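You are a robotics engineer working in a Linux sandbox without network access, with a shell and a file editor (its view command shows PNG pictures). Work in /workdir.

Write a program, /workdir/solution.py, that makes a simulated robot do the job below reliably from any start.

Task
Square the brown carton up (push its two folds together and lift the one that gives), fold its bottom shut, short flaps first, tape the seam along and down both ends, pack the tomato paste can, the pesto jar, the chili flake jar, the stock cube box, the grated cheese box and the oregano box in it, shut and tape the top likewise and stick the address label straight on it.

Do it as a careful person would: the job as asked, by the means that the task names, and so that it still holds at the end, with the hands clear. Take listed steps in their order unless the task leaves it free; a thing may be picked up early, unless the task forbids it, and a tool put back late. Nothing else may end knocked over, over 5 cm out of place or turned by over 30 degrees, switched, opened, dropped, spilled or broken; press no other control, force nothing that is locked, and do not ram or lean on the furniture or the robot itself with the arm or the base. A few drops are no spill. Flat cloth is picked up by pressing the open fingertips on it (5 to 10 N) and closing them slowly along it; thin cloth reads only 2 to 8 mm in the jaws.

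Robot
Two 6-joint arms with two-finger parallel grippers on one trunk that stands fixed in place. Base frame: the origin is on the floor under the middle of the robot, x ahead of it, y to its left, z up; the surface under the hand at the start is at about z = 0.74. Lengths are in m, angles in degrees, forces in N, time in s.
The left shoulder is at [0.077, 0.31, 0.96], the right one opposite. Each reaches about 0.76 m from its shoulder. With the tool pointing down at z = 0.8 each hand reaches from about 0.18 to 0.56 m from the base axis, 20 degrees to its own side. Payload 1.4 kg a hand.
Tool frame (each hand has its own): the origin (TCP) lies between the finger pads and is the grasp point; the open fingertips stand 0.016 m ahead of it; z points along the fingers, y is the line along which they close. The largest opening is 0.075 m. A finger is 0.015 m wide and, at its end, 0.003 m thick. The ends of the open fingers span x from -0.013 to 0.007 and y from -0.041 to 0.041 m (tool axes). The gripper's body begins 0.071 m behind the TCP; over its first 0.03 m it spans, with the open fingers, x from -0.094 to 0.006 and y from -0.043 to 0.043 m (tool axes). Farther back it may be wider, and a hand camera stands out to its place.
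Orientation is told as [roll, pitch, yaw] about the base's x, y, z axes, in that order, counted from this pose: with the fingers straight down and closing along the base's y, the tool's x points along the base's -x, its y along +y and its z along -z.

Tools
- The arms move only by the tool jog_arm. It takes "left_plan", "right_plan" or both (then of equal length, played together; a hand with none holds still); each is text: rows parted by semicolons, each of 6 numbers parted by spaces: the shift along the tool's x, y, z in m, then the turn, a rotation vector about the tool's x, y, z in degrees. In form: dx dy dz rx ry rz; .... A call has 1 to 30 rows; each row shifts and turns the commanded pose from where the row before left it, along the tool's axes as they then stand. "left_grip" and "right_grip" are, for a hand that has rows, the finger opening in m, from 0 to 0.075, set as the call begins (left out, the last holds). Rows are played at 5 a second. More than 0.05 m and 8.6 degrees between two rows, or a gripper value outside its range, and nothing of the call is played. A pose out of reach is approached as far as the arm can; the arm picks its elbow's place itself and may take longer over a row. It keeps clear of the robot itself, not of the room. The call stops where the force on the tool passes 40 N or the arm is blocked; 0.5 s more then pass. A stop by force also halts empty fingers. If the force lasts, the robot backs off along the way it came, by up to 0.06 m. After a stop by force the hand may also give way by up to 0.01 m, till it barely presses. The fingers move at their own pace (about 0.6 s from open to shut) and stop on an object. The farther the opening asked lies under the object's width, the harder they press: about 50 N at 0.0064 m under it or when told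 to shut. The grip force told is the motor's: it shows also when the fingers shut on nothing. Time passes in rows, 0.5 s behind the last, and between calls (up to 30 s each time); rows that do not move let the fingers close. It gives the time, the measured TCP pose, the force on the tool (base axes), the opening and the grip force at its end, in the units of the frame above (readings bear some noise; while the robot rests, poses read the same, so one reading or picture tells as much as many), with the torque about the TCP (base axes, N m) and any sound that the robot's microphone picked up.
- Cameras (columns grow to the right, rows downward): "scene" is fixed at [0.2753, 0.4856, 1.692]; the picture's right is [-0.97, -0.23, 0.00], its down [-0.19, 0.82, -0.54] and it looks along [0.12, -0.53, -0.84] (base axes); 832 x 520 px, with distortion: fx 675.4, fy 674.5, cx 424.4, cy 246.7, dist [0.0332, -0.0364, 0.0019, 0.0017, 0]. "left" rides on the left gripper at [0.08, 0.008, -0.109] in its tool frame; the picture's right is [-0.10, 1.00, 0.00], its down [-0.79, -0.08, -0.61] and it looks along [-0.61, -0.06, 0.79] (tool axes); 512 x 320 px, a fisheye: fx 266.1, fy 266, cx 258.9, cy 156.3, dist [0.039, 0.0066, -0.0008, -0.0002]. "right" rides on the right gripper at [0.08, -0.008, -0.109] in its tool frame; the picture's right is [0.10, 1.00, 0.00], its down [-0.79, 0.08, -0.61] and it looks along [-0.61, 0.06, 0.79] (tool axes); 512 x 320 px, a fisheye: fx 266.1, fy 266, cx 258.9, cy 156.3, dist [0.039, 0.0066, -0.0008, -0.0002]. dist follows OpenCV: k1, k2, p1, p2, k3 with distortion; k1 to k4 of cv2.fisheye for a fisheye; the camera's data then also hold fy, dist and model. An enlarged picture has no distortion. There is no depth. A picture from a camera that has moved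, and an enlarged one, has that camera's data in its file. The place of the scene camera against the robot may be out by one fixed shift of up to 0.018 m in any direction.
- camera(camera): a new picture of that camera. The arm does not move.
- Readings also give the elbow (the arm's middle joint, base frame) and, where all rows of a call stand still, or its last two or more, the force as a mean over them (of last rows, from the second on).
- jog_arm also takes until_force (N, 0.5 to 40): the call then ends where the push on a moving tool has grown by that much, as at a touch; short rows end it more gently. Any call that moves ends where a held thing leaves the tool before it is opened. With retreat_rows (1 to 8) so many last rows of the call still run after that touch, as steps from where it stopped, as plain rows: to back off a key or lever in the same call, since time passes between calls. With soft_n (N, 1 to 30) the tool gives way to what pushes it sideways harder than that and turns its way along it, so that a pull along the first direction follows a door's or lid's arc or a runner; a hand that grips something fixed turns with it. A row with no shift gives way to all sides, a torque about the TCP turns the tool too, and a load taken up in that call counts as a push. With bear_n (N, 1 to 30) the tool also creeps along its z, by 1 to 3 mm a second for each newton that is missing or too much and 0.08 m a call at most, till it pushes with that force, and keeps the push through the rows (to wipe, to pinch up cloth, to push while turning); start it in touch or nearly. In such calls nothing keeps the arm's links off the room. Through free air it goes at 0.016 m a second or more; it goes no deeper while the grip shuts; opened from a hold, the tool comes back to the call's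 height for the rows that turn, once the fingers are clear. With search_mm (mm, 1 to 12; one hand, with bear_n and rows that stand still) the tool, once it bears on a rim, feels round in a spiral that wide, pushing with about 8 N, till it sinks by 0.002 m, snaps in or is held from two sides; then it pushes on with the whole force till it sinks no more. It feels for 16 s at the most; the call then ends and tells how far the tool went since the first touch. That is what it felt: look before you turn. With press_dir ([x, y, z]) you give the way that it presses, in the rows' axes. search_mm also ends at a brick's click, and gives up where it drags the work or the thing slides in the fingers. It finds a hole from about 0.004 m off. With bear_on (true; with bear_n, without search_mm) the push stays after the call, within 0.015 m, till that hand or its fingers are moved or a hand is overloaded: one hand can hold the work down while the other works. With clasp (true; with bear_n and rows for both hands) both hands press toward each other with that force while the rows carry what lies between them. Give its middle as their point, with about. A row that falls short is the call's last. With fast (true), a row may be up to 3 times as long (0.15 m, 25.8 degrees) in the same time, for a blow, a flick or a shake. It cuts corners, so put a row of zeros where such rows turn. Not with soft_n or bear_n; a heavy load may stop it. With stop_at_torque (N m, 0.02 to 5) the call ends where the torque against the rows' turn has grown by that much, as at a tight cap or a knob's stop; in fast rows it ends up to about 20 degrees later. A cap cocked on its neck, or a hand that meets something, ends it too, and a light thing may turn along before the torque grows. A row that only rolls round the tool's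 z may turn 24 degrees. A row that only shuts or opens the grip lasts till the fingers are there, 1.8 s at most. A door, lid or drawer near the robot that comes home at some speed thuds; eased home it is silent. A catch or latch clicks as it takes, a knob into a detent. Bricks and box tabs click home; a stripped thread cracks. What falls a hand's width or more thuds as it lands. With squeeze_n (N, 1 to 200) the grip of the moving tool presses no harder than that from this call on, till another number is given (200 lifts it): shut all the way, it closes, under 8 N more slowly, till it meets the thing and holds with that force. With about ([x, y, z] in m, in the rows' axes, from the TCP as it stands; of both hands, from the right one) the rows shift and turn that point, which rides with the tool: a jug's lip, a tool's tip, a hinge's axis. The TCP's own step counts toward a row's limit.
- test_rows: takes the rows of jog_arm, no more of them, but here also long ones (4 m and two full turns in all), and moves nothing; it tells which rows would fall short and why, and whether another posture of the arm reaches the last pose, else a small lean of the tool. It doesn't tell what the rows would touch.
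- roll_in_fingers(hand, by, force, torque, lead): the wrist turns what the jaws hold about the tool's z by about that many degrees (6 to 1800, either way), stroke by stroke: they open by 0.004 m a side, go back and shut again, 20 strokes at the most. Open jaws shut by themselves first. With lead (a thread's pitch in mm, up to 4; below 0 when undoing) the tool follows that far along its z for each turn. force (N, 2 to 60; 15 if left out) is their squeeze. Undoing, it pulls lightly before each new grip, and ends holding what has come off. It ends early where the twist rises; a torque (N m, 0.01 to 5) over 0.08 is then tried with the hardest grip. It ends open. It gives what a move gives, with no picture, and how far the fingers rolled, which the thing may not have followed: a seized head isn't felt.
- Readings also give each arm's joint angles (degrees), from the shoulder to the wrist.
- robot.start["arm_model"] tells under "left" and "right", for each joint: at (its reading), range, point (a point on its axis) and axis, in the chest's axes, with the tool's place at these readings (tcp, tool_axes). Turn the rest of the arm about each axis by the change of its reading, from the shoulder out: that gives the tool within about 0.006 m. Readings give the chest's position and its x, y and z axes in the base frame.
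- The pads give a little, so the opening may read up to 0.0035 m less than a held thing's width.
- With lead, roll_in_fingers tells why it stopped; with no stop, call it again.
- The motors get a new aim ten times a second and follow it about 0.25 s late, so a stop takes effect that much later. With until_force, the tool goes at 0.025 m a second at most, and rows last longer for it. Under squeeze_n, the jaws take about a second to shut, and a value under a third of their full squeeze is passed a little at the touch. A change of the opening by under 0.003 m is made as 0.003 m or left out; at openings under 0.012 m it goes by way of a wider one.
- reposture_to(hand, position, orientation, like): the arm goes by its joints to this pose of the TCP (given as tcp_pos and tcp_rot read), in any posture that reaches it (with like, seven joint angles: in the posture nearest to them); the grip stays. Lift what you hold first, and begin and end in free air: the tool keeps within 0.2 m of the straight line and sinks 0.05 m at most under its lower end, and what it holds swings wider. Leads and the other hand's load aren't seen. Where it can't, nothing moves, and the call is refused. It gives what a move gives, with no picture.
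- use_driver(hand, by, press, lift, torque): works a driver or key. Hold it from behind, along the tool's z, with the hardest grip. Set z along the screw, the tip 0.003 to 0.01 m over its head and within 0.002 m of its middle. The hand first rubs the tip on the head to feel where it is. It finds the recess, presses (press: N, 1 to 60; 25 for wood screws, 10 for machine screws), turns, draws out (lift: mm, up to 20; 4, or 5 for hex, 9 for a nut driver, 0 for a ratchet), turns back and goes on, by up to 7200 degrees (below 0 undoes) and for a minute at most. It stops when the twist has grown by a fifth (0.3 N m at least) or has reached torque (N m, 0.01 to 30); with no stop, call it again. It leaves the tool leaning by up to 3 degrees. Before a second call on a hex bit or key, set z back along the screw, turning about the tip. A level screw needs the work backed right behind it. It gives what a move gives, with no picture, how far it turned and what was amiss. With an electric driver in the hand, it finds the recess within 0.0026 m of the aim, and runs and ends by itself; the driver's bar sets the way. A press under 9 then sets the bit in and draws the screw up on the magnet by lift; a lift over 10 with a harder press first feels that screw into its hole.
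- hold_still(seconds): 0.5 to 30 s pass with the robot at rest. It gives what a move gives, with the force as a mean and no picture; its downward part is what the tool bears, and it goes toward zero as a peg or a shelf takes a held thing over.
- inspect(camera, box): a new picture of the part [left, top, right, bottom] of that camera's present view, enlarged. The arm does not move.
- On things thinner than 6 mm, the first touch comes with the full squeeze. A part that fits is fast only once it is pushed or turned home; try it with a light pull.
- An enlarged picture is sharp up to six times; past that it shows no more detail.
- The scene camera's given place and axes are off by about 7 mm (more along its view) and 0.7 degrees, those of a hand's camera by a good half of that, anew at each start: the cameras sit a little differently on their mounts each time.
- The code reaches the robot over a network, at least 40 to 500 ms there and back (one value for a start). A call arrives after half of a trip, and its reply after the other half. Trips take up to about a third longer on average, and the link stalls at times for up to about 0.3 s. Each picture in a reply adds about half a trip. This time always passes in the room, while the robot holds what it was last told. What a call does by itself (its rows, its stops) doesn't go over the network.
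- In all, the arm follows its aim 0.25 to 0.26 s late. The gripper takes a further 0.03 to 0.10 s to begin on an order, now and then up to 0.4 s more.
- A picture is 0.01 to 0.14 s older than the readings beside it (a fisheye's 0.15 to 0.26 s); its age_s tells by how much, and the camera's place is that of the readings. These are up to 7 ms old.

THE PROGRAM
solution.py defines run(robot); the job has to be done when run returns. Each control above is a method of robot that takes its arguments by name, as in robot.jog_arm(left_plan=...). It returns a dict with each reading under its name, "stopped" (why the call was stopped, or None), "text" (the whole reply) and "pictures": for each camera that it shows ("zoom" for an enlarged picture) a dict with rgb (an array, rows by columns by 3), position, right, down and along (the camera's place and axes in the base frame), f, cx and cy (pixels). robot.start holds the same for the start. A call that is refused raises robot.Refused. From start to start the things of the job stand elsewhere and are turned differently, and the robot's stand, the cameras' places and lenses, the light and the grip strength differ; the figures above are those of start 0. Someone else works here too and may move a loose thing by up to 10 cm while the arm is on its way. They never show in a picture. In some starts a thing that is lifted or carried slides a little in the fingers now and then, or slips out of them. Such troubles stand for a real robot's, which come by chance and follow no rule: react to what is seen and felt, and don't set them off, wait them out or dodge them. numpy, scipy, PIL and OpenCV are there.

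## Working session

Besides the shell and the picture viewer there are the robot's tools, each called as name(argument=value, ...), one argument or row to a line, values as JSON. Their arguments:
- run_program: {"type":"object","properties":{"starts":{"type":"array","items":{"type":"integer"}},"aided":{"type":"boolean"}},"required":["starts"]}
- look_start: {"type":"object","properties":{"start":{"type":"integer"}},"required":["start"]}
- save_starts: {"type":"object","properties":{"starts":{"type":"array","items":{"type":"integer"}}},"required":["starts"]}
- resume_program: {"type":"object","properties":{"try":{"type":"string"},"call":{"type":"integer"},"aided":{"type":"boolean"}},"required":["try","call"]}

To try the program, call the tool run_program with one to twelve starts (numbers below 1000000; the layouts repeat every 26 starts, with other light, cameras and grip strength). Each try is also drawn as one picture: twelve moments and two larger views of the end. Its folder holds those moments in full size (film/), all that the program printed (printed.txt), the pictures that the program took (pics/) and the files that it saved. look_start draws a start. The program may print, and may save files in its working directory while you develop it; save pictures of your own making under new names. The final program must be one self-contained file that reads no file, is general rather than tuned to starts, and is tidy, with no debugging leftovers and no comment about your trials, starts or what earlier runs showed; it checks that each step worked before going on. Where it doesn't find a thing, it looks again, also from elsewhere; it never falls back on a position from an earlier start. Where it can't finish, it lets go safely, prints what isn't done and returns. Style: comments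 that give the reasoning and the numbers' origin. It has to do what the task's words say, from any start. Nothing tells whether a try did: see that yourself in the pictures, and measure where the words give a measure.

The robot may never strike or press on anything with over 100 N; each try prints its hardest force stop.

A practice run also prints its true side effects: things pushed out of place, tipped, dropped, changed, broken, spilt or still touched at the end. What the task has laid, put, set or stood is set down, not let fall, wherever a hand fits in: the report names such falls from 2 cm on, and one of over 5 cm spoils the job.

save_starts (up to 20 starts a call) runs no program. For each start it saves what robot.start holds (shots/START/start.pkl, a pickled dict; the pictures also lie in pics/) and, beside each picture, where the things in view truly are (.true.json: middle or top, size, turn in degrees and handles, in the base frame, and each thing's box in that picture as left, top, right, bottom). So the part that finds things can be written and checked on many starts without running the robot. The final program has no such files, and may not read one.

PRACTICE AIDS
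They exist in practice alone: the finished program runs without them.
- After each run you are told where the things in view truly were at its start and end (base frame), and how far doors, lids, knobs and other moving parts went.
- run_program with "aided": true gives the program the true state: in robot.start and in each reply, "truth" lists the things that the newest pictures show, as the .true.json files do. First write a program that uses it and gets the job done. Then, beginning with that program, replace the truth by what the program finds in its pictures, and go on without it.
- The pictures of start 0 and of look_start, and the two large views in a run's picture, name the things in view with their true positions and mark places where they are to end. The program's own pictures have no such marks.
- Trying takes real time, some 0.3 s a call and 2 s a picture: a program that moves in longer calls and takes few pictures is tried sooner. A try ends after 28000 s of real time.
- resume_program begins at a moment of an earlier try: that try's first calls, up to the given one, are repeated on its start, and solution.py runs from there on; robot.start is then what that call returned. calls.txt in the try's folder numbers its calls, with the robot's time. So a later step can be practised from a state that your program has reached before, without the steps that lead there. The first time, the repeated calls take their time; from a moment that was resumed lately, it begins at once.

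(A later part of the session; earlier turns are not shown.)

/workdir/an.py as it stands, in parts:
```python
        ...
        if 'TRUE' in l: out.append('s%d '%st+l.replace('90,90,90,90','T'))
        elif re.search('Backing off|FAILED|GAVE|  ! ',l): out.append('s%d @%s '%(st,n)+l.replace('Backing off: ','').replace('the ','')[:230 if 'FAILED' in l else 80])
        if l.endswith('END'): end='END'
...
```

run_program(
  starts=[158,160,164,176,179,156,157,159,161,181],
  aided=true,
)

```text
start 158: the program ran to its end; ended at 1964 s after 1004 calls; force stops 0; side effects: none; picture: runs/124_start158/film.png
truly, at the start (base frame, m): brown carton middle [0.483, -0.139, 0.742], turned -103.0 degrees; tomato paste can middle [0.68, 0.115, 0.78], turned 79.0 degrees; brown carton inside top [0.439, -0.129, 0.828], turned -103.0 degrees; pesto jar middle [0.583, 0.125, 0.782], turned 84.0 degrees; chili flake jar middle [0.485, 0.134, 0.784], turned 89.0 degrees; stock cube box middle [0.69, 0.215, 0.764], turned 83.0 degrees; grated cheese box middle [0.592, 0.224, 0.778], turned 88.0 degrees; oregano box middle [0.495, 0.234, 0.774], turned 82.0 degrees; address label middle [0.614, -0.492, 0.815], turned -85.0 degrees; brown carton back bottom flap middle [0.354, -0.284, 0.752], turned to 0.0 degrees (shut 90.0, open 0.0); brown carton right bottom flap middle [0.35, -0.319, 0.745], turned to -0.0 degrees (shut 90.0, open 0.0); brown carton front bottom flap middle [0.391, -0.118, 0.742], turned to 0.0 degrees (shut 90.0, open 0.0); brown carton back wall middle [0.446, -0.304, 0.752], turned to 178.0 degrees (shut 90.0, open 0.0); brown carton left bottom flap middle [0.403, -0.085, 0.749], turned to 0.0 degrees (shut 90.0, open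 0.0); brown carton left wall middle [0.491, -0.104, 0.749], turned to 2.0 degrees (shut 90.0, open 0.0); brown carton back top flap middle [0.537, -0.325, 0.752], turned to 0.0 degrees (shut 90.0, open 0.0)
truly, at the end (base frame, m): brown carton middle [0.612, -0.064, 0.792], turned -73.0 degrees; address label middle [0.488, -0.1, 0.845], turned 17.0 degrees; red tape gun middle [0.446, -0.625, 0.778], turned 96.0 degrees; packing board middle [0.443, -0.626, 0.744], turned -84.0 degrees; brown carton right top flap middle [0.552, -0.163, 0.839], turned to 89.8 degrees (shut 90.0, open 0.0); brown carton back top flap middle [0.486, -0.099, 0.843], turned to 90.1 degrees (shut 90.0, open 0.0); brown carton back wall middle [0.445, -0.112, 0.792], turned to 88.9 degrees (shut 90.0, open 0.0); brown carton right wall middle [0.564, -0.204, 0.792], turned to 91.1 degrees (shut 90.0, open 0.0); label feeder middle [0.64, -0.49, 0.777], turned -85.0 degrees
truly, parts that move: brown carton back bottom flap turns from 90 (shut) to 0 (open) degrees: 0 at the start, 0 to 90.3 on the way, 90 at the end; brown carton right bottom flap turns from 90 (shut) to 0 (open) degrees: -0 at the start, -0 to 148.3 on the way, 89.7 at the end; brown carton front bottom flap turns from 90 (shut) to 0 (open) degrees: 0 at the start, 0 to 90.3 on the way, 90 at the end; brown carton back wall turns from 90 (shut) to 0 (open) degrees: 178 at the start, 45 to 178 on the way, 88.9 at the end; brown carton left bottom flap turns from 90 (shut) to 0 (open) degrees: 0 at the start, -0.5 to 147.6 on the way, 89.7 at the end; brown carton left wall turns from 90 (shut) to 0 (open) degrees: 2 at the start, 2 to 135 on the way, 91.1 at the end; brown carton back top flap turns from 90 (shut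) to 0 (open) degrees: 0 at the start, 0 to 90.3 on the way, 90.1 at the end; brown carton left top flap turns from 90 (shut) to 0 (open) degrees: 0 at the start, 0 to 106.6 on the way, 89.8 at the end

start 160: the program ran to its end; ended at 1515 s after 757 calls; force stops 0; side effects: none; picture: runs/124_start160/film.png
truly, at the start (base frame, m): brown carton middle [0.49, 0.06, 0.742], turned -90.0 degrees; tomato paste can middle [0.588, 0.262, 0.78], turned 90.0 degrees; brown carton inside top [0.445, 0.06, 0.828], turned -90.0 degrees; pesto jar middle [0.49, 0.254, 0.782], turned 95.0 degrees; chili flake jar middle [0.392, 0.246, 0.784], turned 100.0 degrees; stock cube box middle [0.58, 0.362, 0.764], turned 94.0 degrees; grated cheese box middle [0.482, 0.354, 0.778], turned 99.0 degrees; oregano box middle [0.384, 0.346, 0.774], turned 93.0 degrees; address label middle [0.604, -0.345, 0.815], turned -90.0 degrees; brown carton back bottom flap middle [0.396, -0.11, 0.752], turned to 0.0 degrees (shut 90.0, open 0.0); brown carton front bottom flap middle [0.396, 0.06, 0.742], turned to 0.0 degrees (shut 90.0, open 0.0); brown carton left bottom flap middle [0.4, 0.095, 0.749], turned to 0.0 degrees (shut 90.0, open 0.0); goods board middle [0.486, 0.304, 0.744], turned 95.0 degrees; brown carton back wall middle [0.49, -0.11, 0.752], turned to 178.0 degrees (shut 90.0, open 0.0); brown carton left wall middle [0.49, 0.095, 0.749], turned to 2.0 degrees (shut 90.0, open 0.0); brown carton back top flap middle [0.584, -0.11, 0.752], turned to 0.0 degrees (shut 90.0, open 0.0)
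truly, at the end (base frame, m): brown carton middle [0.652, -0.03, 0.792], turned -73.0 degrees; address label middle [0.527, -0.066, 0.845], turned 17.0 degrees; red tape gun middle [0.42, -0.439, 0.778], turned 89.0 degrees; packing board middle [0.42, -0.435, 0.744], turned -90.0 degrees; goods board middle [0.486, 0.304, 0.744], turned 95.0 degrees; label feeder middle [0.63, -0.345, 0.777], turned -90.0 degrees
truly, parts that move: brown carton back bottom flap turns from 90 (shut) to 0 (open) degrees: 0 at the start, 0 to 90.3 on the way, 90 at the end; brown carton front bottom flap turns from 90 (shut) to 0 (open) degrees: 0 at the start, 0 to 90.3 on the way, 90 at the end; brown carton left bottom flap turns from 90 (shut) to 0 (open) degrees: 0 at the start, -1.3 to 149.8 on the way, 89.7 at the end; brown carton back wall turns from 90 (shut) to 0 (open) degrees: 178 at the start, 45 to 178 on the way, 92.3 at the end; brown carton left wall turns from 90 (shut) to 0 (open) degrees: 2 at the start, 2 to 135 on the way, 87.7 at the end; brown carton back top flap turns from 90 (shut) to 0 (open) degrees: 0 at the start, 0 to 90.3 on the way, 90.1 at the end; brown carton right bottom flap turns from 90 (shut) to 0 (open) degrees: -0 at the start, -1.3 to 144.9 on the way, 89.7 at the end; brown carton right wall turns from 90 (shut) to 0 (open) degrees: 2 at the start, 2 to 91.2 on the way, 87.7 at the end

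start 164: the program ran to its end; ended at 1605 s after 900 calls; force stops 0; side effects: none; picture: runs/124_start164/film.png
truly, at the start (base frame, m): brown carton middle [0.49, -0.107, 0.742], turned -98.0 degrees; tomato paste can middle [0.621, 0.135, 0.78], turned 86.0 degrees; brown carton inside top [0.446, -0.101, 0.828], turned -98.0 degrees; pesto jar middle [0.523, 0.133, 0.782], turned 91.0 degrees; chili flake jar middle [0.425, 0.131, 0.784], turned 96.0 degrees; stock cube box middle [0.619, 0.235, 0.764], turned 90.0 degrees; grated cheese box middle [0.521, 0.233, 0.778], turned 95.0 degrees; oregano box middle [0.423, 0.231, 0.774], turned 89.0 degrees; address label middle [0.568, -0.47, 0.815], turned -89.0 degrees; brown carton front bottom flap middle [0.397, -0.094, 0.742], turned to 0.0 degrees (shut 90.0, open 0.0); brown carton left bottom flap middle [0.406, -0.06, 0.749], turned to 0.0 degrees (shut 90.0, open 0.0); brown carton back bottom flap middle [0.374, -0.263, 0.752], turned to 0.0 degrees (shut 90.0, open 0.0); brown carton left wall middle [0.495, -0.072, 0.749], turned to 2.0 degrees (shut 90.0, open 0.0); brown carton right bottom flap middle [0.374, -0.298, 0.745], turned to -0.0 degrees (shut 90.0, open 0.0); brown carton back wall middle [0.467, -0.275, 0.752], turned to 178.0 degrees (shut 90.0, open 0.0); brown carton left top flap middle [0.584, -0.084, 0.749], turned to 0.0 degrees (shut 90.0, open 0.0)
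truly, at the end (base frame, m): brown carton middle [0.587, -0.085, 0.792], turned -86.0 degrees; address label middle [0.46, -0.091, 0.845], turned 4.0 degrees; red tape gun middle [0.415, -0.613, 0.778], turned 90.0 degrees; packing board middle [0.416, -0.613, 0.744], turned -90.0 degrees; brown carton right top flap middle [0.506, -0.169, 0.839], turned to 89.8 degrees (shut 90.0, open 0.0); brown carton right wall middle [0.508, -0.212, 0.792], turned to 90.2 degrees (shut 90.0, open 0.0); label feeder middle [0.594, -0.469, 0.777], turned -89.0 degrees; brown carton back top flap middle [0.456, -0.093, 0.843], turned to 90.0 degrees (shut 90.0, open 0.0); brown carton back wall middle [0.413, -0.096, 0.792], turned to 89.8 degrees (shut 90.0, open 0.0); goods board middle [0.522, 0.183, 0.744], turned 91.0 degrees
truly, parts that move: brown carton front bottom flap turns from 90 (shut) to 0 (open) degrees: 0 at the start, 0 to 90.3 on the way, 90 at the end; brown carton left bottom flap turns from 90 (shut) to 0 (open) degrees: 0 at the start, -0.6 to 145.7 on the way, 89.7 at the end; brown carton back bottom flap turns from 90 (shut) to 0 (open) degrees: 0 at the start, 0 to 90.3 on the way, 90 at the end; brown carton left wall turns from 90 (shut) to 0 (open) degrees: 2 at the start, 2 to 135.1 on the way, 90.2 at the end; brown carton right bottom flap turns from 90 (shut) to 0 (open) degrees: -0 at the start, -0 to 145.8 on the way, 89.7 at the end; brown carton back wall turns from 90 (shut) to 0 (open) degrees: 178 at the start, 45 to 178 on the way, 89.8 at the end; brown carton left top flap turns from 90 (shut) to 0 (open) degrees: 0 at the start, 0 to 106.6 on the way, 89.8 at the end; brown carton back top flap turns from 90 (shut) to 0 (open) degrees: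 0 at the start, 0 to 90.3 on the way, 90 at the end

start 176: the program ran to its end; ended at 1673 s after 926 calls; force stops 1, the hardest at 40 N; side effects: none; picture: runs/124_start176/film.png
truly, at the start (base frame, m): brown carton middle [0.438, -0.092, 0.742], turned -64.0 degrees; tomato paste can middle [0.361, 0.218, 0.78], turned -93.0 degrees; brown carton inside top [0.398, -0.112, 0.828], turned -64.0 degrees; pesto jar middle [0.459, 0.221, 0.782], turned -88.0 degrees; chili flake jar middle [0.557, 0.224, 0.784], turned -83.0 degrees; stock cube box middle [0.364, 0.118, 0.764], turned -89.0 degrees; grated cheese box middle [0.462, 0.121, 0.778], turned -84.0 degrees; oregano box middle [0.56, 0.124, 0.774], turned -90.0 degrees; address label middle [0.604, -0.494, 0.815], turned -112.0 degrees; brown carton left bottom flap middle [0.342, -0.1, 0.749], turned to 0.0 degrees (shut 90.0, open 0.0); brown carton front bottom flap middle [0.354, -0.133, 0.742], turned to 0.0 degrees (shut 90.0, open 0.0); brown carton left wall middle [0.423, -0.061, 0.749], turned to 2.0 degrees (shut 90.0, open 0.0); brown carton back bottom flap middle [0.428, -0.286, 0.752], turned to 0.0 degrees (shut 90.0, open 0.0); brown carton right bottom flap middle [0.446, -0.316, 0.745], turned to -0.0 degrees (shut 90.0, open 0.0); brown carton back wall middle [0.512, -0.245, 0.752], turned to 178.0 degrees (shut 90.0, open 0.0); brown carton left top flap middle [0.504, -0.022, 0.749], turned to 0.0 degrees (shut 90.0, open 0.0)
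truly, at the end (base frame, m): brown carton middle [0.607, -0.075, 0.792], turned -80.0 degrees; address label middle [0.48, -0.097, 0.845], turned 9.0 degrees; red tape gun middle [0.356, -0.631, 0.778], turned 94.0 degrees; packing board middle [0.351, -0.629, 0.744], turned -87.0 degrees; brown carton right top flap middle [0.533, -0.17, 0.839], turned to 89.8 degrees (shut 90.0, open 0.0); brown carton right wall middle [0.542, -0.212, 0.792], turned to 87.9 degrees (shut 90.0, open 0.0); brown carton back top flap middle [0.479, -0.102, 0.843], turned to 90.1 degrees (shut 90.0, open 0.0); brown carton back wall middle [0.436, -0.11, 0.792], turned to 92.1 degrees (shut 90.0, open 0.0); goods board middle [0.461, 0.171, 0.744], turned -88.0 degrees; blue t-shirt middle [0.647, 0.405, 0.784], its own corners (two of the hem, then the upper outer ends) [[0.759, 0.408, 0.743], [0.645, 0.405, 0.741], [0.747, 0.476, 0.741], [0.723, 0.345, 0.741]], the middle of its top edge [0.524, 0.436, 0.743], 12% lying open; label feeder middle [0.628, -0.504, 0.777], turned -112.0 degrees
truly, parts that move: brown carton left bottom flap turns from 90 (shut) to 0 (open) degrees: 0 at the start, -0.5 to 149.5 on the way, 89.7 at the end; brown carton front bottom flap turns from 90 (shut) to 0 (open) degrees: 0 at the start, 0 to 90.3 on the way, 90 at the end; brown carton left wall turns from 90 (shut) to 0 (open) degrees: 2 at the start, 2 to 135 on the way, 87.9 at the end; brown carton back bottom flap turns from 90 (shut) to 0 (open) degrees: 0 at the start, 0 to 90.3 on the way, 90 at the end; brown carton right bottom flap turns from 90 (shut) to 0 (open) degrees: -0 at the start, -0 to 146 on the way, 89.7 at the end; brown carton back wall turns from 90 (shut) to 0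 (open) degrees: 178 at the start, 45 to 178 on the way, 92.1 at the end; brown carton left top flap turns from 90 (shut) to 0 (open) degrees: 0 at the start, 0 to 106.6 on the way, 89.8 at the end; brown carton right wall turns from 90 (shut) to 0 (open) degrees: 2 at the start, 2 to 135 on the way, 87.9 at the end

start 179: the program ran to its end; ended at 1340 s after 594 calls; force stops 1, the hardest at 42 N; side effects: none; picture: runs/124_start179/film.png
truly, at the start (base frame, m): brown carton middle [0.411, 0.076, 0.742], turned -108.0 degrees; tomato paste can middle [0.462, 0.297, 0.78], turned 91.0 degrees; brown carton inside top [0.369, 0.09, 0.828], turned -108.0 degrees; pesto jar middle [0.364, 0.286, 0.782], turned 96.0 degrees; chili flake jar middle [0.267, 0.276, 0.784], turned 101.0 degrees; stock cube box middle [0.451, 0.396, 0.764], turned 95.0 degrees; grated cheese box middle [0.354, 0.386, 0.778], turned 100.0 degrees; oregano box middle [0.256, 0.375, 0.774], turned 94.0 degrees; address label middle [0.5, -0.342, 0.815], turned -70.0 degrees; brown carton back bottom flap middle [0.27, -0.056, 0.752], turned to 0.0 degrees (shut 90.0, open 0.0); goods board middle [0.359, 0.336, 0.744], turned 96.0 degrees; brown carton back wall middle [0.359, -0.085, 0.752], turned to 178.0 degrees (shut 90.0, open 0.0); brown carton front bottom flap middle [0.322, 0.105, 0.742], turned to 0.0 degrees (shut 90.0, open 0.0); brown carton left bottom flap middle [0.337, 0.137, 0.749], turned to 0.0 degrees (shut 90.0, open 0.0); brown carton left wall middle [0.422, 0.11, 0.749], turned to 2.0 degrees (shut 90.0, open 0.0); brown carton back top flap middle [0.448, -0.114, 0.752], turned to 0.0 degrees (shut 90.0, open 0.0)
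truly, at the end (base frame, m): brown carton middle [0.374, -0.015, 0.792], turned -102.0 degrees; tomato paste can middle [0.462, 0.297, 0.78], turned 91.0 degrees; brown carton inside top [0.289, 0.003, 0.749], turned -102.0 degrees; pesto jar middle [0.364, 0.287, 0.782], turned 96.0 degrees; chili flake jar middle [0.267, 0.276, 0.784], turned 101.0 degrees; stock cube box middle [0.305, -0.075, 0.763], turned -96.0 degrees; grated cheese box middle [0.407, 0.384, 0.771], turned 88.0 degrees; oregano box middle [0.256, 0.376, 0.774], turned 94.0 degrees; address label middle [0.5, -0.342, 0.815], turned -70.0 degrees; goods board middle [0.359, 0.336, 0.744], turned 96.0 degrees; brown carton left top flap middle [0.315, 0.122, 0.883], turned to 0.6 degrees (shut 90.0, open 0.0); brown carton left wall middle [0.314, 0.122, 0.793], turned to 90.2 degrees (shut 90.0, open 0.0); red tape gun middle [0.339, -0.483, 0.778], turned 90.0 degrees; brown carton left bottom flap middle [0.305, 0.08, 0.746], turned to 89.7 degrees (shut 90.0, open 0.0); blue t-shirt middle [0.598, 0.554, 0.784], its own corners (two of the hem, then the upper outer ends) [[0.709, 0.558, 0.743], [0.595, 0.555, 0.741], [0.698, 0.625, 0.741], [0.673, 0.495, 0.741]], the middle of its top edge [0.475, 0.586, 0.743], 12% lying open; packing board middle [0.338, -0.48, 0.744], turned -90.0 degrees
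truly, parts that move: brown carton back bottom flap turns from 90 (shut) to 0 (open) degrees: 0 at the start, -1.5 to 90.3 on the way, 89.6 at the end; brown carton back wall turns from 90 (shut) to 0 (open) degrees: 178 at the start, 45 to 178 on the way, 89.8 at the end; brown carton front bottom flap turns from 90 (shut) to 0 (open) degrees: 0 at the start, -1.5 to 90.3 on the way, 89.8 at the end; brown carton left bottom flap turns from 90 (shut) to 0 (open) degrees: 0 at the start, -1.6 to 147.7 on the way, 89.7 at the end; brown carton left wall turns from 90 (shut) to 0 (open) degrees: 2 at the start, 2 to 135 on the way, 90.2 at the end; brown carton back top flap turns from 90 (shut) to 0 (open) degrees: 0 at the start, 0 to 1.1 on the way, 0.9 at the end; brown carton left top flap turns from 90 (shut) to 0 (open) degrees: 0 at the start, 0 to 1.3 on the way, 0.6 at the end; brown carton right bottom flap turns from 90 (shut) to 0 (open) degrees: -0 at the start, -0 to 149.2 on the way, 89.7 at the end

start 156: the program ran to its end; ended at 1864 s after 978 calls; force stops 0; side effects: none; picture: runs/124_start156/film.png
truly, at the start (base frame, m): brown carton middle [0.395, -0.124, 0.742], turned -94.0 degrees; tomato paste can middle [0.365, 0.223, 0.78], turned -102.0 degrees; brown carton inside top [0.35, -0.121, 0.828], turned -94.0 degrees; pesto jar middle [0.462, 0.211, 0.782], turned -97.0 degrees; chili flake jar middle [0.56, 0.2, 0.784], turned -92.0 degrees; stock cube box middle [0.353, 0.123, 0.764], turned -98.0 degrees; grated cheese box middle [0.451, 0.112, 0.778], turned -93.0 degrees; oregano box middle [0.548, 0.1, 0.774], turned -99.0 degrees; address label middle [0.52, -0.493, 0.815], turned -86.0 degrees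; brown carton back wall middle [0.385, -0.293, 0.752], turned to 178.0 degrees (shut 90.0, open 0.0); brown carton back bottom flap middle [0.291, -0.288, 0.752], turned to 0.0 degrees (shut 90.0, open 0.0); brown carton front bottom flap middle [0.301, -0.118, 0.742], turned to 0.0 degrees (shut 90.0, open 0.0); brown carton back top flap middle [0.478, -0.299, 0.752], turned to 0.0 degrees (shut 90.0, open 0.0); brown carton left wall middle [0.397, -0.089, 0.749], turned to 2.0 degrees (shut 90.0, open 0.0); brown carton left bottom flap middle [0.307, -0.083, 0.749], turned to 0.0 degrees (shut 90.0, open 0.0); brown carton front top flap middle [0.489, -0.129, 0.742], turned to 0.0 degrees (shut 90.0, open 0.0)
truly, at the end (base frame, m): brown carton middle [0.569, -0.114, 0.792], turned -89.0 degrees; address label middle [0.438, -0.115, 0.845], turned 1.0 degrees; red tape gun middle [0.378, -0.605, 0.778], turned 90.0 degrees; brown carton right top flap middle [0.483, -0.195, 0.839], turned to 89.8 degrees (shut 90.0, open 0.0); packing board middle [0.377, -0.604, 0.744], turned -90.0 degrees; brown carton right wall middle [0.484, -0.238, 0.792], turned to 89.2 degrees (shut 90.0, open 0.0); label feeder middle [0.546, -0.491, 0.777], turned -86.0 degrees; brown carton back top flap middle [0.439, -0.118, 0.843], turned to 90.1 degrees (shut 90.0, open 0.0); brown carton back wall middle [0.396, -0.119, 0.792], turned to 90.8 degrees (shut 90.0, open 0.0); goods board middle [0.456, 0.162, 0.744], turned -97.0 degrees; blue t-shirt middle [0.648, 0.404, 0.784], its own corners (two of the hem, then the upper outer ends) [[0.759, 0.408, 0.743], [0.645, 0.405, 0.741], [0.748, 0.475, 0.741], [0.723, 0.345, 0.741]], the middle of its top edge [0.525, 0.436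, 0.743], 12% lying open; brown carton front top flap middle [0.526, -0.115, 0.843], turned to 90.1 degrees (shut 90.0, open 0.0)
truly, parts that move: brown carton back wall turns from 90 (shut) to 0 (open) degrees: 178 at the start, 45 to 178 on the way, 90.8 at the end; brown carton back bottom flap turns from 90 (shut) to 0 (open) degrees: 0 at the start, -0.8 to 90.3 on the way, 90 at the end; brown carton front bottom flap turns from 90 (shut) to 0 (open) degrees: 0 at the start, -1.5 to 90.3 on the way, 90 at the end; brown carton back top flap turns from 90 (shut) to 0 (open) degrees: 0 at the start, 0 to 90.3 on the way, 90.1 at the end; brown carton left wall turns from 90 (shut) to 0 (open) degrees: 2 at the start, 2 to 135 on the way, 89.2 at the end; brown carton left bottom flap turns from 90 (shut) to 0 (open) degrees: 0 at the start, -0.9 to 147.6 on the way, 89.7 at the end; brown carton front top flap turns from 90 (shut) to 0 (open) degrees: 0 at the start, 0 to 90.3 on the way, 90.1 at the end; brown carton left top flap turns from 90 (shut) to 0 (open) degrees: 0 at the start, 0 to 106.6 on the way, 89.8 at the end

start 157: the program ran to its end; ended at 676 s after 338 calls; force stops 0; side effects: parcel gun on the floor; picture: runs/124_start157/film.png
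truly, at the start (base frame, m): brown carton middle [0.462, -0.07, 0.742], turned -83.0 degrees; tomato paste can middle [0.405, 0.257, 0.78], turned -90.0 degrees; brown carton inside top [0.417, -0.075, 0.828], turned -83.0 degrees; pesto jar middle [0.503, 0.265, 0.782], turned -85.0 degrees; chili flake jar middle [0.6, 0.273, 0.784], turned -80.0 degrees; stock cube box middle [0.413, 0.157, 0.764], turned -86.0 degrees; grated cheese box middle [0.511, 0.165, 0.778], turned -81.0 degrees; oregano box middle [0.609, 0.173, 0.774], turned -87.0 degrees; address label middle [0.623, -0.432, 0.815], turned -55.0 degrees; brown carton left bottom flap middle [0.368, -0.045, 0.749], turned to 0.0 degrees (shut 90.0, open 0.0); brown carton front bottom flap middle [0.369, -0.081, 0.742], turned to 0.0 degrees (shut 90.0, open 0.0); brown carton back bottom flap middle [0.389, -0.25, 0.752], turned to 0.0 degrees (shut 90.0, open 0.0); brown carton left wall middle [0.458, -0.035, 0.749], turned to 2.0 degrees (shut 90.0, open 0.0); brown carton back wall middle [0.482, -0.238, 0.752], turned to 178.0 degrees (shut 90.0, open 0.0); brown carton left top flap middle [0.547, -0.024, 0.749], turned to 0.0 degrees (shut 90.0, open 0.0); brown carton front top flap middle [0.555, -0.059, 0.742], turned to 0.0 degrees (shut 90.0, open 0.0)
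truly, at the end (base frame, m): brown carton middle [0.383, -0.173, 0.876], turned -57.0 degrees; tomato paste can middle [0.405, 0.257, 0.78], turned -90.0 degrees; brown carton inside top [0.456, -0.127, 0.921], turned -57.0 degrees; pesto jar middle [0.503, 0.265, 0.782], turned -85.0 degrees; chili flake jar middle [0.6, 0.273, 0.784], turned -80.0 degrees; stock cube box middle [0.413, 0.157, 0.764], turned -86.0 degrees; grated cheese box middle [0.54, 0.173, 0.778], turned -83.0 degrees; oregano box middle [0.609, 0.173, 0.774], turned -87.0 degrees; address label middle [0.623, -0.432, 0.815], turned -55.0 degrees; brown carton left bottom flap middle [0.414, -0.059, 0.923], turned to 90.6 degrees (shut 90.0, open 0.0); brown carton left wall middle [0.39, -0.023, 0.876], turned to 90.6 degrees (shut 90.0, open 0.0); packing board middle [0.435, -0.586, 0.744], turned -78.0 degrees; brown carton back bottom flap middle [0.499, -0.097, 0.953], turned to 53.4 degrees (shut 90.0, open 0.0); brown carton front bottom flap middle [0.412, -0.155, 0.953], turned to 53.4 degrees (shut 90.0, open 0.0); brown carton back wall middle [0.528, -0.078, 0.876], turned to 89.4 degrees (shut 90.0, open 0.0); brown carton left top flap middle [0.39, -0.023, 0.787], turned to -0.0 degrees (shut 90.0, open 0.0)
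truly, parts that move: brown carton left bottom flap turns from 90 (shut) to 0 (open) degrees: 0 at the start, -1 to 149.7 on the way, 90.6 at the end; brown carton front bottom flap turns from 90 (shut) to 0 (open) degrees: 0 at the start, 0 to 90.3 on the way, 53.4 at the end; brown carton back bottom flap turns from 90 (shut) to 0 (open) degrees: 0 at the start, 0 to 90.3 on the way, 53.4 at the end; brown carton left wall turns from 90 (shut) to 0 (open) degrees: 2 at the start, 2 to 135 on the way, 90.6 at the end; brown carton back wall turns from 90 (shut) to 0 (open) degrees: 178 at the start, 45 to 178 on the way, 89.4 at the end; brown carton left top flap turns from 90 (shut) to 0 (open) degrees: 0 at the start, 0 to 0 on the way, -0 at the end; brown carton front top flap turns from 90 (shut) to 0 (open) degrees: 0 at the start, 0 to 1.3 on the way, 0.8 at the end; brown carton right bottom flap turns from 90 (shut) to 0 (open) degrees: -0 at the start, -0 to 147.3 on the way, 89.2 at the end

start 159: the program ran to its end; ended at 1420 s after 804 calls; force stops 1, the hardest at 49 N; side effects: parcel gun on the floor; picture: runs/124_start159/film.png
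truly, at the start (base frame, m): brown carton middle [0.511, 0.081, 0.742], turned -99.0 degrees; tomato paste can middle [0.445, 0.433, 0.78], turned -94.0 degrees; brown carton inside top [0.467, 0.088, 0.828], turned -99.0 degrees; pesto jar middle [0.543, 0.435, 0.782], turned -89.0 degrees; chili flake jar middle [0.641, 0.436, 0.784], turned -84.0 degrees; stock cube box middle [0.447, 0.333, 0.764], turned -90.0 degrees; grated cheese box middle [0.545, 0.335, 0.778], turned -85.0 degrees; oregano box middle [0.643, 0.336, 0.774], turned -91.0 degrees; address label middle [0.62, -0.287, 0.815], turned -73.0 degrees; brown carton back bottom flap middle [0.391, -0.072, 0.752], turned to 0.0 degrees (shut 90.0, open 0.0); brown carton right bottom flap middle [0.389, -0.107, 0.745], turned to -0.0 degrees (shut 90.0, open 0.0); brown carton front bottom flap middle [0.418, 0.096, 0.742], turned to 0.0 degrees (shut 90.0, open 0.0); brown carton left bottom flap middle [0.427, 0.13, 0.749], turned to 0.0 degrees (shut 90.0, open 0.0); brown carton back wall middle [0.484, -0.087, 0.752], turned to 178.0 degrees (shut 90.0, open 0.0); brown carton left wall middle [0.516, 0.115, 0.749], turned to 2.0 degrees (shut 90.0, open 0.0); brown carton back top flap middle [0.576, -0.102, 0.752], turned to 0.0 degrees (shut 90.0, open 0.0)
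truly, at the end (base frame, m): brown carton middle [0.611, 0.056, 0.792], turned -54.0 degrees; chili flake jar middle [0.528, -0.025, 0.778], turned -54.0 degrees; grated cheese box middle [0.564, -0.076, 0.776], turned 123.0 degrees; address label middle [0.62, -0.287, 0.815], turned -73.0 degrees; brown carton left top flap middle [0.497, 0.066, 0.84], turned to 88.7 degrees (shut 90.0, open 0.0); brown carton left wall middle [0.47, 0.099, 0.792], turned to 87.8 degrees (shut 90.0, open 0.0); brown carton front top flap middle [0.587, 0.038, 0.874], turned to 43.5 degrees (shut 90.0, open 0.0); brown carton back top flap middle [0.501, -0.033, 0.872], turned to 48.6 degrees (shut 90.0, open 0.0); packing board middle [0.452, -0.383, 0.744], turned -100.0 degrees; brown carton back wall middle [0.475, -0.053, 0.792], turned to 92.2 degrees (shut 90.0, open 0.0); brown carton right top flap middle [0.588, -0.063, 0.84], turned to 88.8 degrees (shut 90.0, open 0.0); goods board middle [0.544, 0.385, 0.744], turned -89.0 degrees; brown carton back bottom flap middle [0.509, -0.027, 0.742], turned to 90.0 degrees (shut 90.0, open 0.0); label feeder middle [0.645, -0.279, 0.777], turned -73.0 degrees; brown carton right bottom flap middle [0.588, -0.063, 0.745], turned to 89.7 degrees (shut 90.0, open 0.0); brown carton right wall middle [0.615, -0.097, 0.792], turned to 87.8 degrees (shut 90.0, open 0.0)
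truly, parts that move: brown carton back bottom flap turns from 90 (shut) to 0 (open) degrees: 0 at the start, -1.7 to 90.3 on the way, 90 at the end; brown carton right bottom flap turns from 90 (shut) to 0 (open) degrees: -0 at the start, -0.7 to 146.1 on the way, 89.7 at the end; brown carton front bottom flap turns from 90 (shut) to 0 (open) degrees: 0 at the start, -1.9 to 90.3 on the way, 90 at the end; brown carton left bottom flap turns from 90 (shut) to 0 (open) degrees: 0 at the start, -1.7 to 146.6 on the way, 89.7 at the end; brown carton back wall turns from 90 (shut) to 0 (open) degrees: 178 at the start, 45 to 178 on the way, 92.2 at the end; brown carton left wall turns from 90 (shut) to 0 (open) degrees: 2 at the start, 2 to 135 on the way, 87.8 at the end; brown carton back top flap turns from 90 (shut) to 0 (open) degrees: 0 at the start, 0 to 89.5 on the way, 48.6 at the end; brown carton left top flap turns from 90 (shut) to 0 (open) degrees: 0 at the start, -1.8 to 106.6 on the way, 88.7 at the end

start 161: the program ran to its end; ended at 1624 s after 853 calls; force stops 0; side effects: none; picture: runs/124_start161/film.png
truly, at the start (base frame, m): brown carton middle [0.4, -0.092, 0.742], turned -62.0 degrees; tomato paste can middle [0.358, 0.211, 0.78], turned -83.0 degrees; brown carton inside top [0.361, -0.114, 0.828], turned -62.0 degrees; pesto jar middle [0.454, 0.231, 0.782], turned -78.0 degrees; chili flake jar middle [0.55, 0.251, 0.784], turned -73.0 degrees; stock cube box middle [0.378, 0.113, 0.764], turned -79.0 degrees; grated cheese box middle [0.474, 0.133, 0.778], turned -74.0 degrees; oregano box middle [0.57, 0.153, 0.774], turned -80.0 degrees; address label middle [0.511, -0.506, 0.815], turned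 -97.0 degrees; brown carton left bottom flap middle [0.304, -0.104, 0.749], turned to 0.0 degrees (shut 90.0, open 0.0); brown carton front bottom flap middle [0.317, -0.137, 0.742], turned to 0.0 degrees (shut 90.0, open 0.0); brown carton left wall middle [0.383, -0.062, 0.749], turned to 2.0 degrees (shut 90.0, open 0.0); brown carton left top flap middle [0.462, -0.019, 0.749], turned to 0.0 degrees (shut 90.0, open 0.0); brown carton front top flap middle [0.482, -0.048, 0.742], turned to 0.0 degrees (shut 90.0, open 0.0); brown carton back bottom flap middle [0.398, -0.286, 0.752], turned to 0.0 degrees (shut 90.0, open 0.0); brown carton back wall middle [0.481, -0.242, 0.752], turned to 178.0 degrees (shut 90.0, open 0.0)
truly, at the end (base frame, m): brown carton middle [0.585, -0.11, 0.792], turned -84.0 degrees; address label middle [0.455, -0.121, 0.845], turned 6.0 degrees; red tape gun middle [0.355, -0.632, 0.778], turned 87.0 degrees; brown carton right top flap middle [0.505, -0.2, 0.839], turned to 89.8 degrees (shut 90.0, open 0.0); label feeder middle [0.537, -0.509, 0.777], turned -97.0 degrees; brown carton right wall middle [0.511, -0.243, 0.792], turned to 87.8 degrees (shut 90.0, open 0.0); packing board middle [0.354, -0.628, 0.744], turned -92.0 degrees; brown carton back top flap middle [0.456, -0.129, 0.843], turned to 90.1 degrees (shut 90.0, open 0.0); brown carton back wall middle [0.413, -0.133, 0.792], turned to 92.2 degrees (shut 90.0, open 0.0); goods board middle [0.464, 0.182, 0.744], turned -78.0 degrees; blue t-shirt middle [0.648, 0.404, 0.785], its own corners (two of the hem, then the upper outer ends) [[0.759, 0.408, 0.743], [0.645, 0.405, 0.741], [0.748, 0.475, 0.741], [0.723, 0.345, 0.741]], the middle of its top edge [0.525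, 0.436, 0.743], 12% lying open; brown carton front top flap middle [0.542, -0.114, 0.843], turned to 90.1 degrees (shut 90.0, open 0.0)
truly, parts that move: brown carton left bottom flap turns from 90 (shut) to 0 (open) degrees: 0 at the start, -0.7 to 145.9 on the way, 89.7 at the end; brown carton front bottom flap turns from 90 (shut) to 0 (open) degrees: 0 at the start, 0 to 90.3 on the way, 90 at the end; brown carton left wall turns from 90 (shut) to 0 (open) degrees: 2 at the start, 2 to 135 on the way, 87.8 at the end; brown carton left top flap turns from 90 (shut) to 0 (open) degrees: 0 at the start, -0.9 to 106.6 on the way, 89.8 at the end; brown carton front top flap turns from 90 (shut) to 0 (open) degrees: 0 at the start, 0 to 90.3 on the way, 90.1 at the end; brown carton back bottom flap turns from 90 (shut) to 0 (open) degrees: 0 at the start, 0 to 90.3 on the way, 90 at the end; brown carton back wall turns from 90 (shut) to 0 (open) degrees: 178 at the start, 45 to 178 on the way, 92.2 at the end; brown carton right bottom flap turns from 90 (shut) to 0 (open) degrees: -0 at the start, -0 to 146.5 on the way, 89.7 at the end

start 181: the program ran to its end; ended at 1467 s after 702 calls; force stops 0; side effects: none; picture: runs/124_start181/film.png
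truly, at the start (base frame, m): brown carton middle [0.39, 0.01, 0.742], turned -90.0 degrees; tomato paste can middle [0.317, 0.31, 0.78], turned -95.0 degrees; brown carton inside top [0.345, 0.01, 0.828], turned -90.0 degrees; pesto jar middle [0.415, 0.31, 0.782], turned -90.0 degrees; chili flake jar middle [0.513, 0.31, 0.784], turned -85.0 degrees; stock cube box middle [0.317, 0.21, 0.764], turned -91.0 degrees; grated cheese box middle [0.415, 0.21, 0.778], turned -86.0 degrees; oregano box middle [0.513, 0.21, 0.774], turned -92.0 degrees; address label middle [0.504, -0.395, 0.815], turned -90.0 degrees; brown carton front bottom flap middle [0.296, 0.01, 0.742], turned to 0.0 degrees (shut 90.0, open 0.0); brown carton left bottom flap middle [0.3, 0.045, 0.749], turned to 0.0 degrees (shut 90.0, open 0.0); goods board middle [0.415, 0.26, 0.744], turned -90.0 degrees; brown carton back bottom flap middle [0.296, -0.16, 0.752], turned to 0.0 degrees (shut 90.0, open 0.0); brown carton left wall middle [0.39, 0.045, 0.749], turned to 2.0 degrees (shut 90.0, open 0.0); brown carton back wall middle [0.39, -0.16, 0.752], turned to 178.0 degrees (shut 90.0, open 0.0); brown carton left top flap middle [0.48, 0.045, 0.749], turned to 0.0 degrees (shut 90.0, open 0.0)
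truly, at the end (base frame, m): brown carton middle [0.614, -0.056, 0.792], turned -74.0 degrees; address label middle [0.492, -0.091, 0.845], turned 16.0 degrees; red tape gun middle [0.322, -0.494, 0.778], turned 90.0 degrees; packing board middle [0.32, -0.485, 0.744], turned -90.0 degrees; label feeder middle [0.53, -0.395, 0.777], turned -90.0 degrees; goods board middle [0.415, 0.26, 0.744], turned -90.0 degrees; blue t-shirt middle [0.597, 0.505, 0.784], its own corners (two of the hem, then the upper outer ends) [[0.709, 0.508, 0.743], [0.595, 0.505, 0.741], [0.697, 0.576, 0.741], [0.673, 0.445, 0.741]], the middle of its top edge [0.474, 0.536, 0.743], 12% lying open; brown carton right top flap middle [0.551, -0.158, 0.839], turned to 89.8 degrees (shut 90.0, open 0.0); brown carton back top flap middle [0.489, -0.096, 0.843], turned to 90.1 degrees (shut 90.0, open 0.0); brown carton right wall middle [0.564, -0.199, 0.792], turned to 88.3 degrees (shut 90.0, open 0.0); brown carton back wall middle [0.448, -0.108, 0.792], turned to 91.7 degrees (shut 90.0, open 0.0); red napkin middle [0.569, -0.608, 0.758], its own corners [[0.564, -0.693, 0.741], [0.483, -0.575, 0.741], [0.512, -0.563, 0.741], [0.669, -0.575, 0.741]], 29% lying open
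truly, parts that move: brown carton front bottom flap turns from 90 (shut) to 0 (open) degrees: 0 at the start, 0 to 90.3 on the way, 90 at the end; brown carton left bottom flap turns from 90 (shut) to 0 (open) degrees: 0 at the start, -1 to 144.3 on the way, 89.7 at the end; brown carton back bottom flap turns from 90 (shut) to 0 (open) degrees: 0 at the start, 0 to 90.3 on the way, 89.9 at the end; brown carton left wall turns from 90 (shut) to 0 (open) degrees: 2 at the start, 2 to 135 on the way, 88.3 at the end; brown carton back wall turns from 90 (shut) to 0 (open) degrees: 178 at the start, 45 to 178 on the way, 91.7 at the end; brown carton left top flap turns from 90 (shut) to 0 (open) degrees: 0 at the start, -2.2 to 106.6 on the way, 89.8 at the end; brown carton right bottom flap turns from 90 (shut) to 0 (open) degrees: -0 at the start, -0.1 to 146.3 on the way, 89.7 at the end; brown carton right wall turns from 90 (shut) to 0 (open) degrees: 2 at the start, 2 to 135 on the way, 88.3 at the end
```

```bash
cd /workdir && sed -i "s/'Backing off|FAILED|GAVE|  ! '/'Backing off|FAILED|GAVE|  ! |BUMP'/" an.py && ./an.py - 8
```

```text
#156 L0 END t1859 skew 0
   s0 @52 goods board is not to be seen 
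   s6 @432 right hand cannot reach  
   s9 599 LOOK89 47,47 k3 333,-71,-1 sh89 T/-0,3,1,1 | TRUE k3 330,-77,-1 sh89 T/0,3,1,1 t0 
#157 L1 stopped s6 t357 
   s1 @53 BUMP 53 rated cheese box 30 travel<open_carton<perform<expect 
   s6 @186 right hand cannot reach  
   s6 <210 thud, thud> 
   s6 @209 tape gun is not to be seen x6
   s6 @326 GAVE UP tape bottom 
#158 L2 END t1960 skew 0
   s1 @89 stopped in row 12 (right hand): arm was blocked; commanded pose is now measured  
   s9 @428 hand has come down on something beside stock cube box 
   s9 @448 BUMP 453 oregano box 64 travel<look<look_at_goods<pack 
   s9 @473 stock cube box is no longer where it was 
   s10 @537 hand finds no room to take grated cheese box 
   s17 @818 tape gun is no longer where it was 
#159 L3 stopped s17 t1075 
   s14 @466 fingers did not close on chili flake jar 
   s17 @622 right hand is held up at  
   s17 @622 stopped in row 3 (right hand): force on tool passed its limit at 49 N (readings  
   s17 676 LOOK91 71,71,32 k3 548,-5,36 sh90 T/45,86,49,89 | TRUE k3 543,1,37 sh88 T/44,89,49,89 t0 
   s17 <679 thud, thud> 
   s17 @678 tape gun is not to be seen x6
   s17 @792 GAVE UP tape top 
#160 L4 END t1511 skew 0
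   s9 @365 fingers did not close on stock cube box 
#161 L5 END t1619 skew 0
   s6 @201 right hand cannot reach  
   s13 @441 oregano box is no longer where it was 
   s13 @471 fingers did not close on oregano box 
   s17 @696 right hand cannot reach  
#164 L8 END t1600 skew 0
   s9 @339 stopped in row 9 (left hand): held thing left tool; commanded pose is now measur 
   s19 @784 stopped in row 1 (right hand): held thing left tool; commanded pose is now measu x2
#176 L20 END t1668 skew 0
   s1 @108 stopped in row 12 (right hand): arm was blocked (hand on something outside); com 
   s17 @661 tape gun is no longer where it was 
   s17 @679 stopped in row 2 (right hand): arm was blocked; commanded pose is now measured o 
   s17 @742 stopped in row 13 (left hand): force on tool passed its limit at 40 N (readings  
#179 L23 stopped s10 t856 
   s1 @51 stopped in row 7 (right hand): force on tool passed its limit at 42 N (readings  
   s9 @360 BUMP 360 rated cheese box 52 take<pack_next<perform<do 
   s10 @382 grated cheese box is no longer where it was x5
   s10 @556 fingers did not close on grated cheese box 
   s10 @592 grated cheese box is no longer where it was 
   s10 @592 GAVE UP pack grated cheese box 
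#181 L25 END t1463 skew 0
```

```bash
cd /workdir; for r in 157 156 161; do grep -B4 -A2 "cannot reach" runs/124_start$r/out.txt | cut -c1-200; echo; done; grep -B5 -A8 "held up" runs/124_start159/out.txt | cut -c1-220
```

```text
142 fold (0.449,-0.124,32.5) 0.752
165 LOOK85 164,164,-16 k1 455,-120,33 sh91 53,89,53,90/-1,-1,1,-0 
== 5 fold the long bottom flaps: call 165 t 357 cpu 43
[tape 69][glance 64 63 d1,-1][tape 74]186 tape (0.455,-0.12,32.8) 1
[glance 68 68 d3,-1]Backing off: the right hand cannot reach [ 0.43 -0.6   0.85]
207 LOOK93 62,62,23 k1 457,-128,33 sh90 53,89,53,90/-1,-1,0,-0 
209 LOOK93 168,168,66 k1 458,-127,33 sh91 53,89,53,89/-0,-1,1,-0 

400 tape end 3 (0.261,0.172,0.156)
403 tape end 1 (0.851)
410 tape end 3 (0.264,0.179,0.184)
[tape 71][glance 69 72 d-1,3][tape 70]432 tape (0.462,-0.126,35.7) 1
[glance 68 67 d1,3][glance gun 0 d0,0][glance gun 3 d0,0][glance gun 0 d0,0][glance gun 1 d0,0]<503 snap>Backing off: the right hand cannot reach [ 0.38 -0.65  0.85]
521 LOOK84 78,78,78 k1 465,-131,36 sh90 90,90,90,90/2,0,2,1 
523 tape end 1 (0.906)

157 fold (0.442,-0.129,37.1) 0.796
180 LOOK76 76,76,-4 k1 444,-124,37 sh89 45,87,53,89/2,1,0,-1 
== 5 fold the long bottom flaps: call 180 t 384 cpu 49
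[tape 61][glance 68 71 d3,3][tape 64]201 tape (0.444,-0.124,37.2) 1
[glance 69 68 d1,1][glance gun 0 d0,0][glance gun -1 d0,0][glance gun -2 d0,0][glance gun -3 d0,0]<272 snap>Backing off: the right hand cannot reach [ 0.36 -0.68  0.83]
290 LOOK85 82,9,82 k1 444,-127,37 sh88 90,90,90,90/2,1,0,-1 
292 tape end 1 (0.899)
--
680 slide (0.502,-0.12,6) 1
685 felt {-0.000893 -0.00459}
696 LOOK78 92,82,92 k3 499,-122,5 sh87 90,90,90,90/53,88,51,88 
696 tape (0.499,-0.122,5.38) 1
[glance 68 67 d1,3][glance gun 65 d0,0][glance gun 54 d0,0][glance gun 58 d0,0][glance gun 56 d0,0]<767 snap>Backing off: the right hand cannot reach [ 0.36 -0.69  0.81]
784 LOOK87 78,-22,78 k3 500,-122,5 sh87 90,90,90,90/90,90,90,90 
786 tape end 1 (0.883)

[tape 71]606 tape (0.429,-0.0501,23.8) -2.99
606 slide (0.55,-0.03,30) 0.586
611 felt {0.000967 -0.00481}
622 LOOK88 158,158,156 k3 549,-24,29 sh88 90,90,90,90/54,88,51,91 
622 tape (0.549,-0.0237,29.1) 0.686
[glance 74 73 d1,1][glance gun 0 d0,0]Backing off: the right hand is held up at [ 0.59 -0.09  0.86]
   STOP 662 stopped in row 3 (right hand): the force on the tool passed its limit 
     r 3 rows; aims -24,48,84,52,87,73 -24,49,84,51,87,73 -25,50,84,50,87,72 read -25,46,0,82,55,83,72 tcp 458,-418,806 F 0,-2,14 from -24,47,83,53,87,73
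Backing off: stopped in row 3 (right hand): the force on the tool passed its limit at 49 N (the readings are from after the stop); the commanded pose is now the measured one
676 LOOK91 71,71,32 k3 548,-5,36 sh90 90,90,90,90/45,86,49,89 | TRUE k3 543,1,37 sh88 90,90,90,90/44,89,49,89 t0
678 LOOK91 152,152,64 k3 547,-4,36 sh89 90,90,90,90/44,87,49,89 
<679 thud, thud>[tape 1][tape 1][tape 2][tape 4]Backing off: the tape gun is not to be seen
701 LOOK87 148,148 k3 543,1,36 sh87 90,90,90,90/44,87,48,91 
[tape 5][tape 5][tape 5][tape 4]Backing off: the tape gun is not to be seen
```

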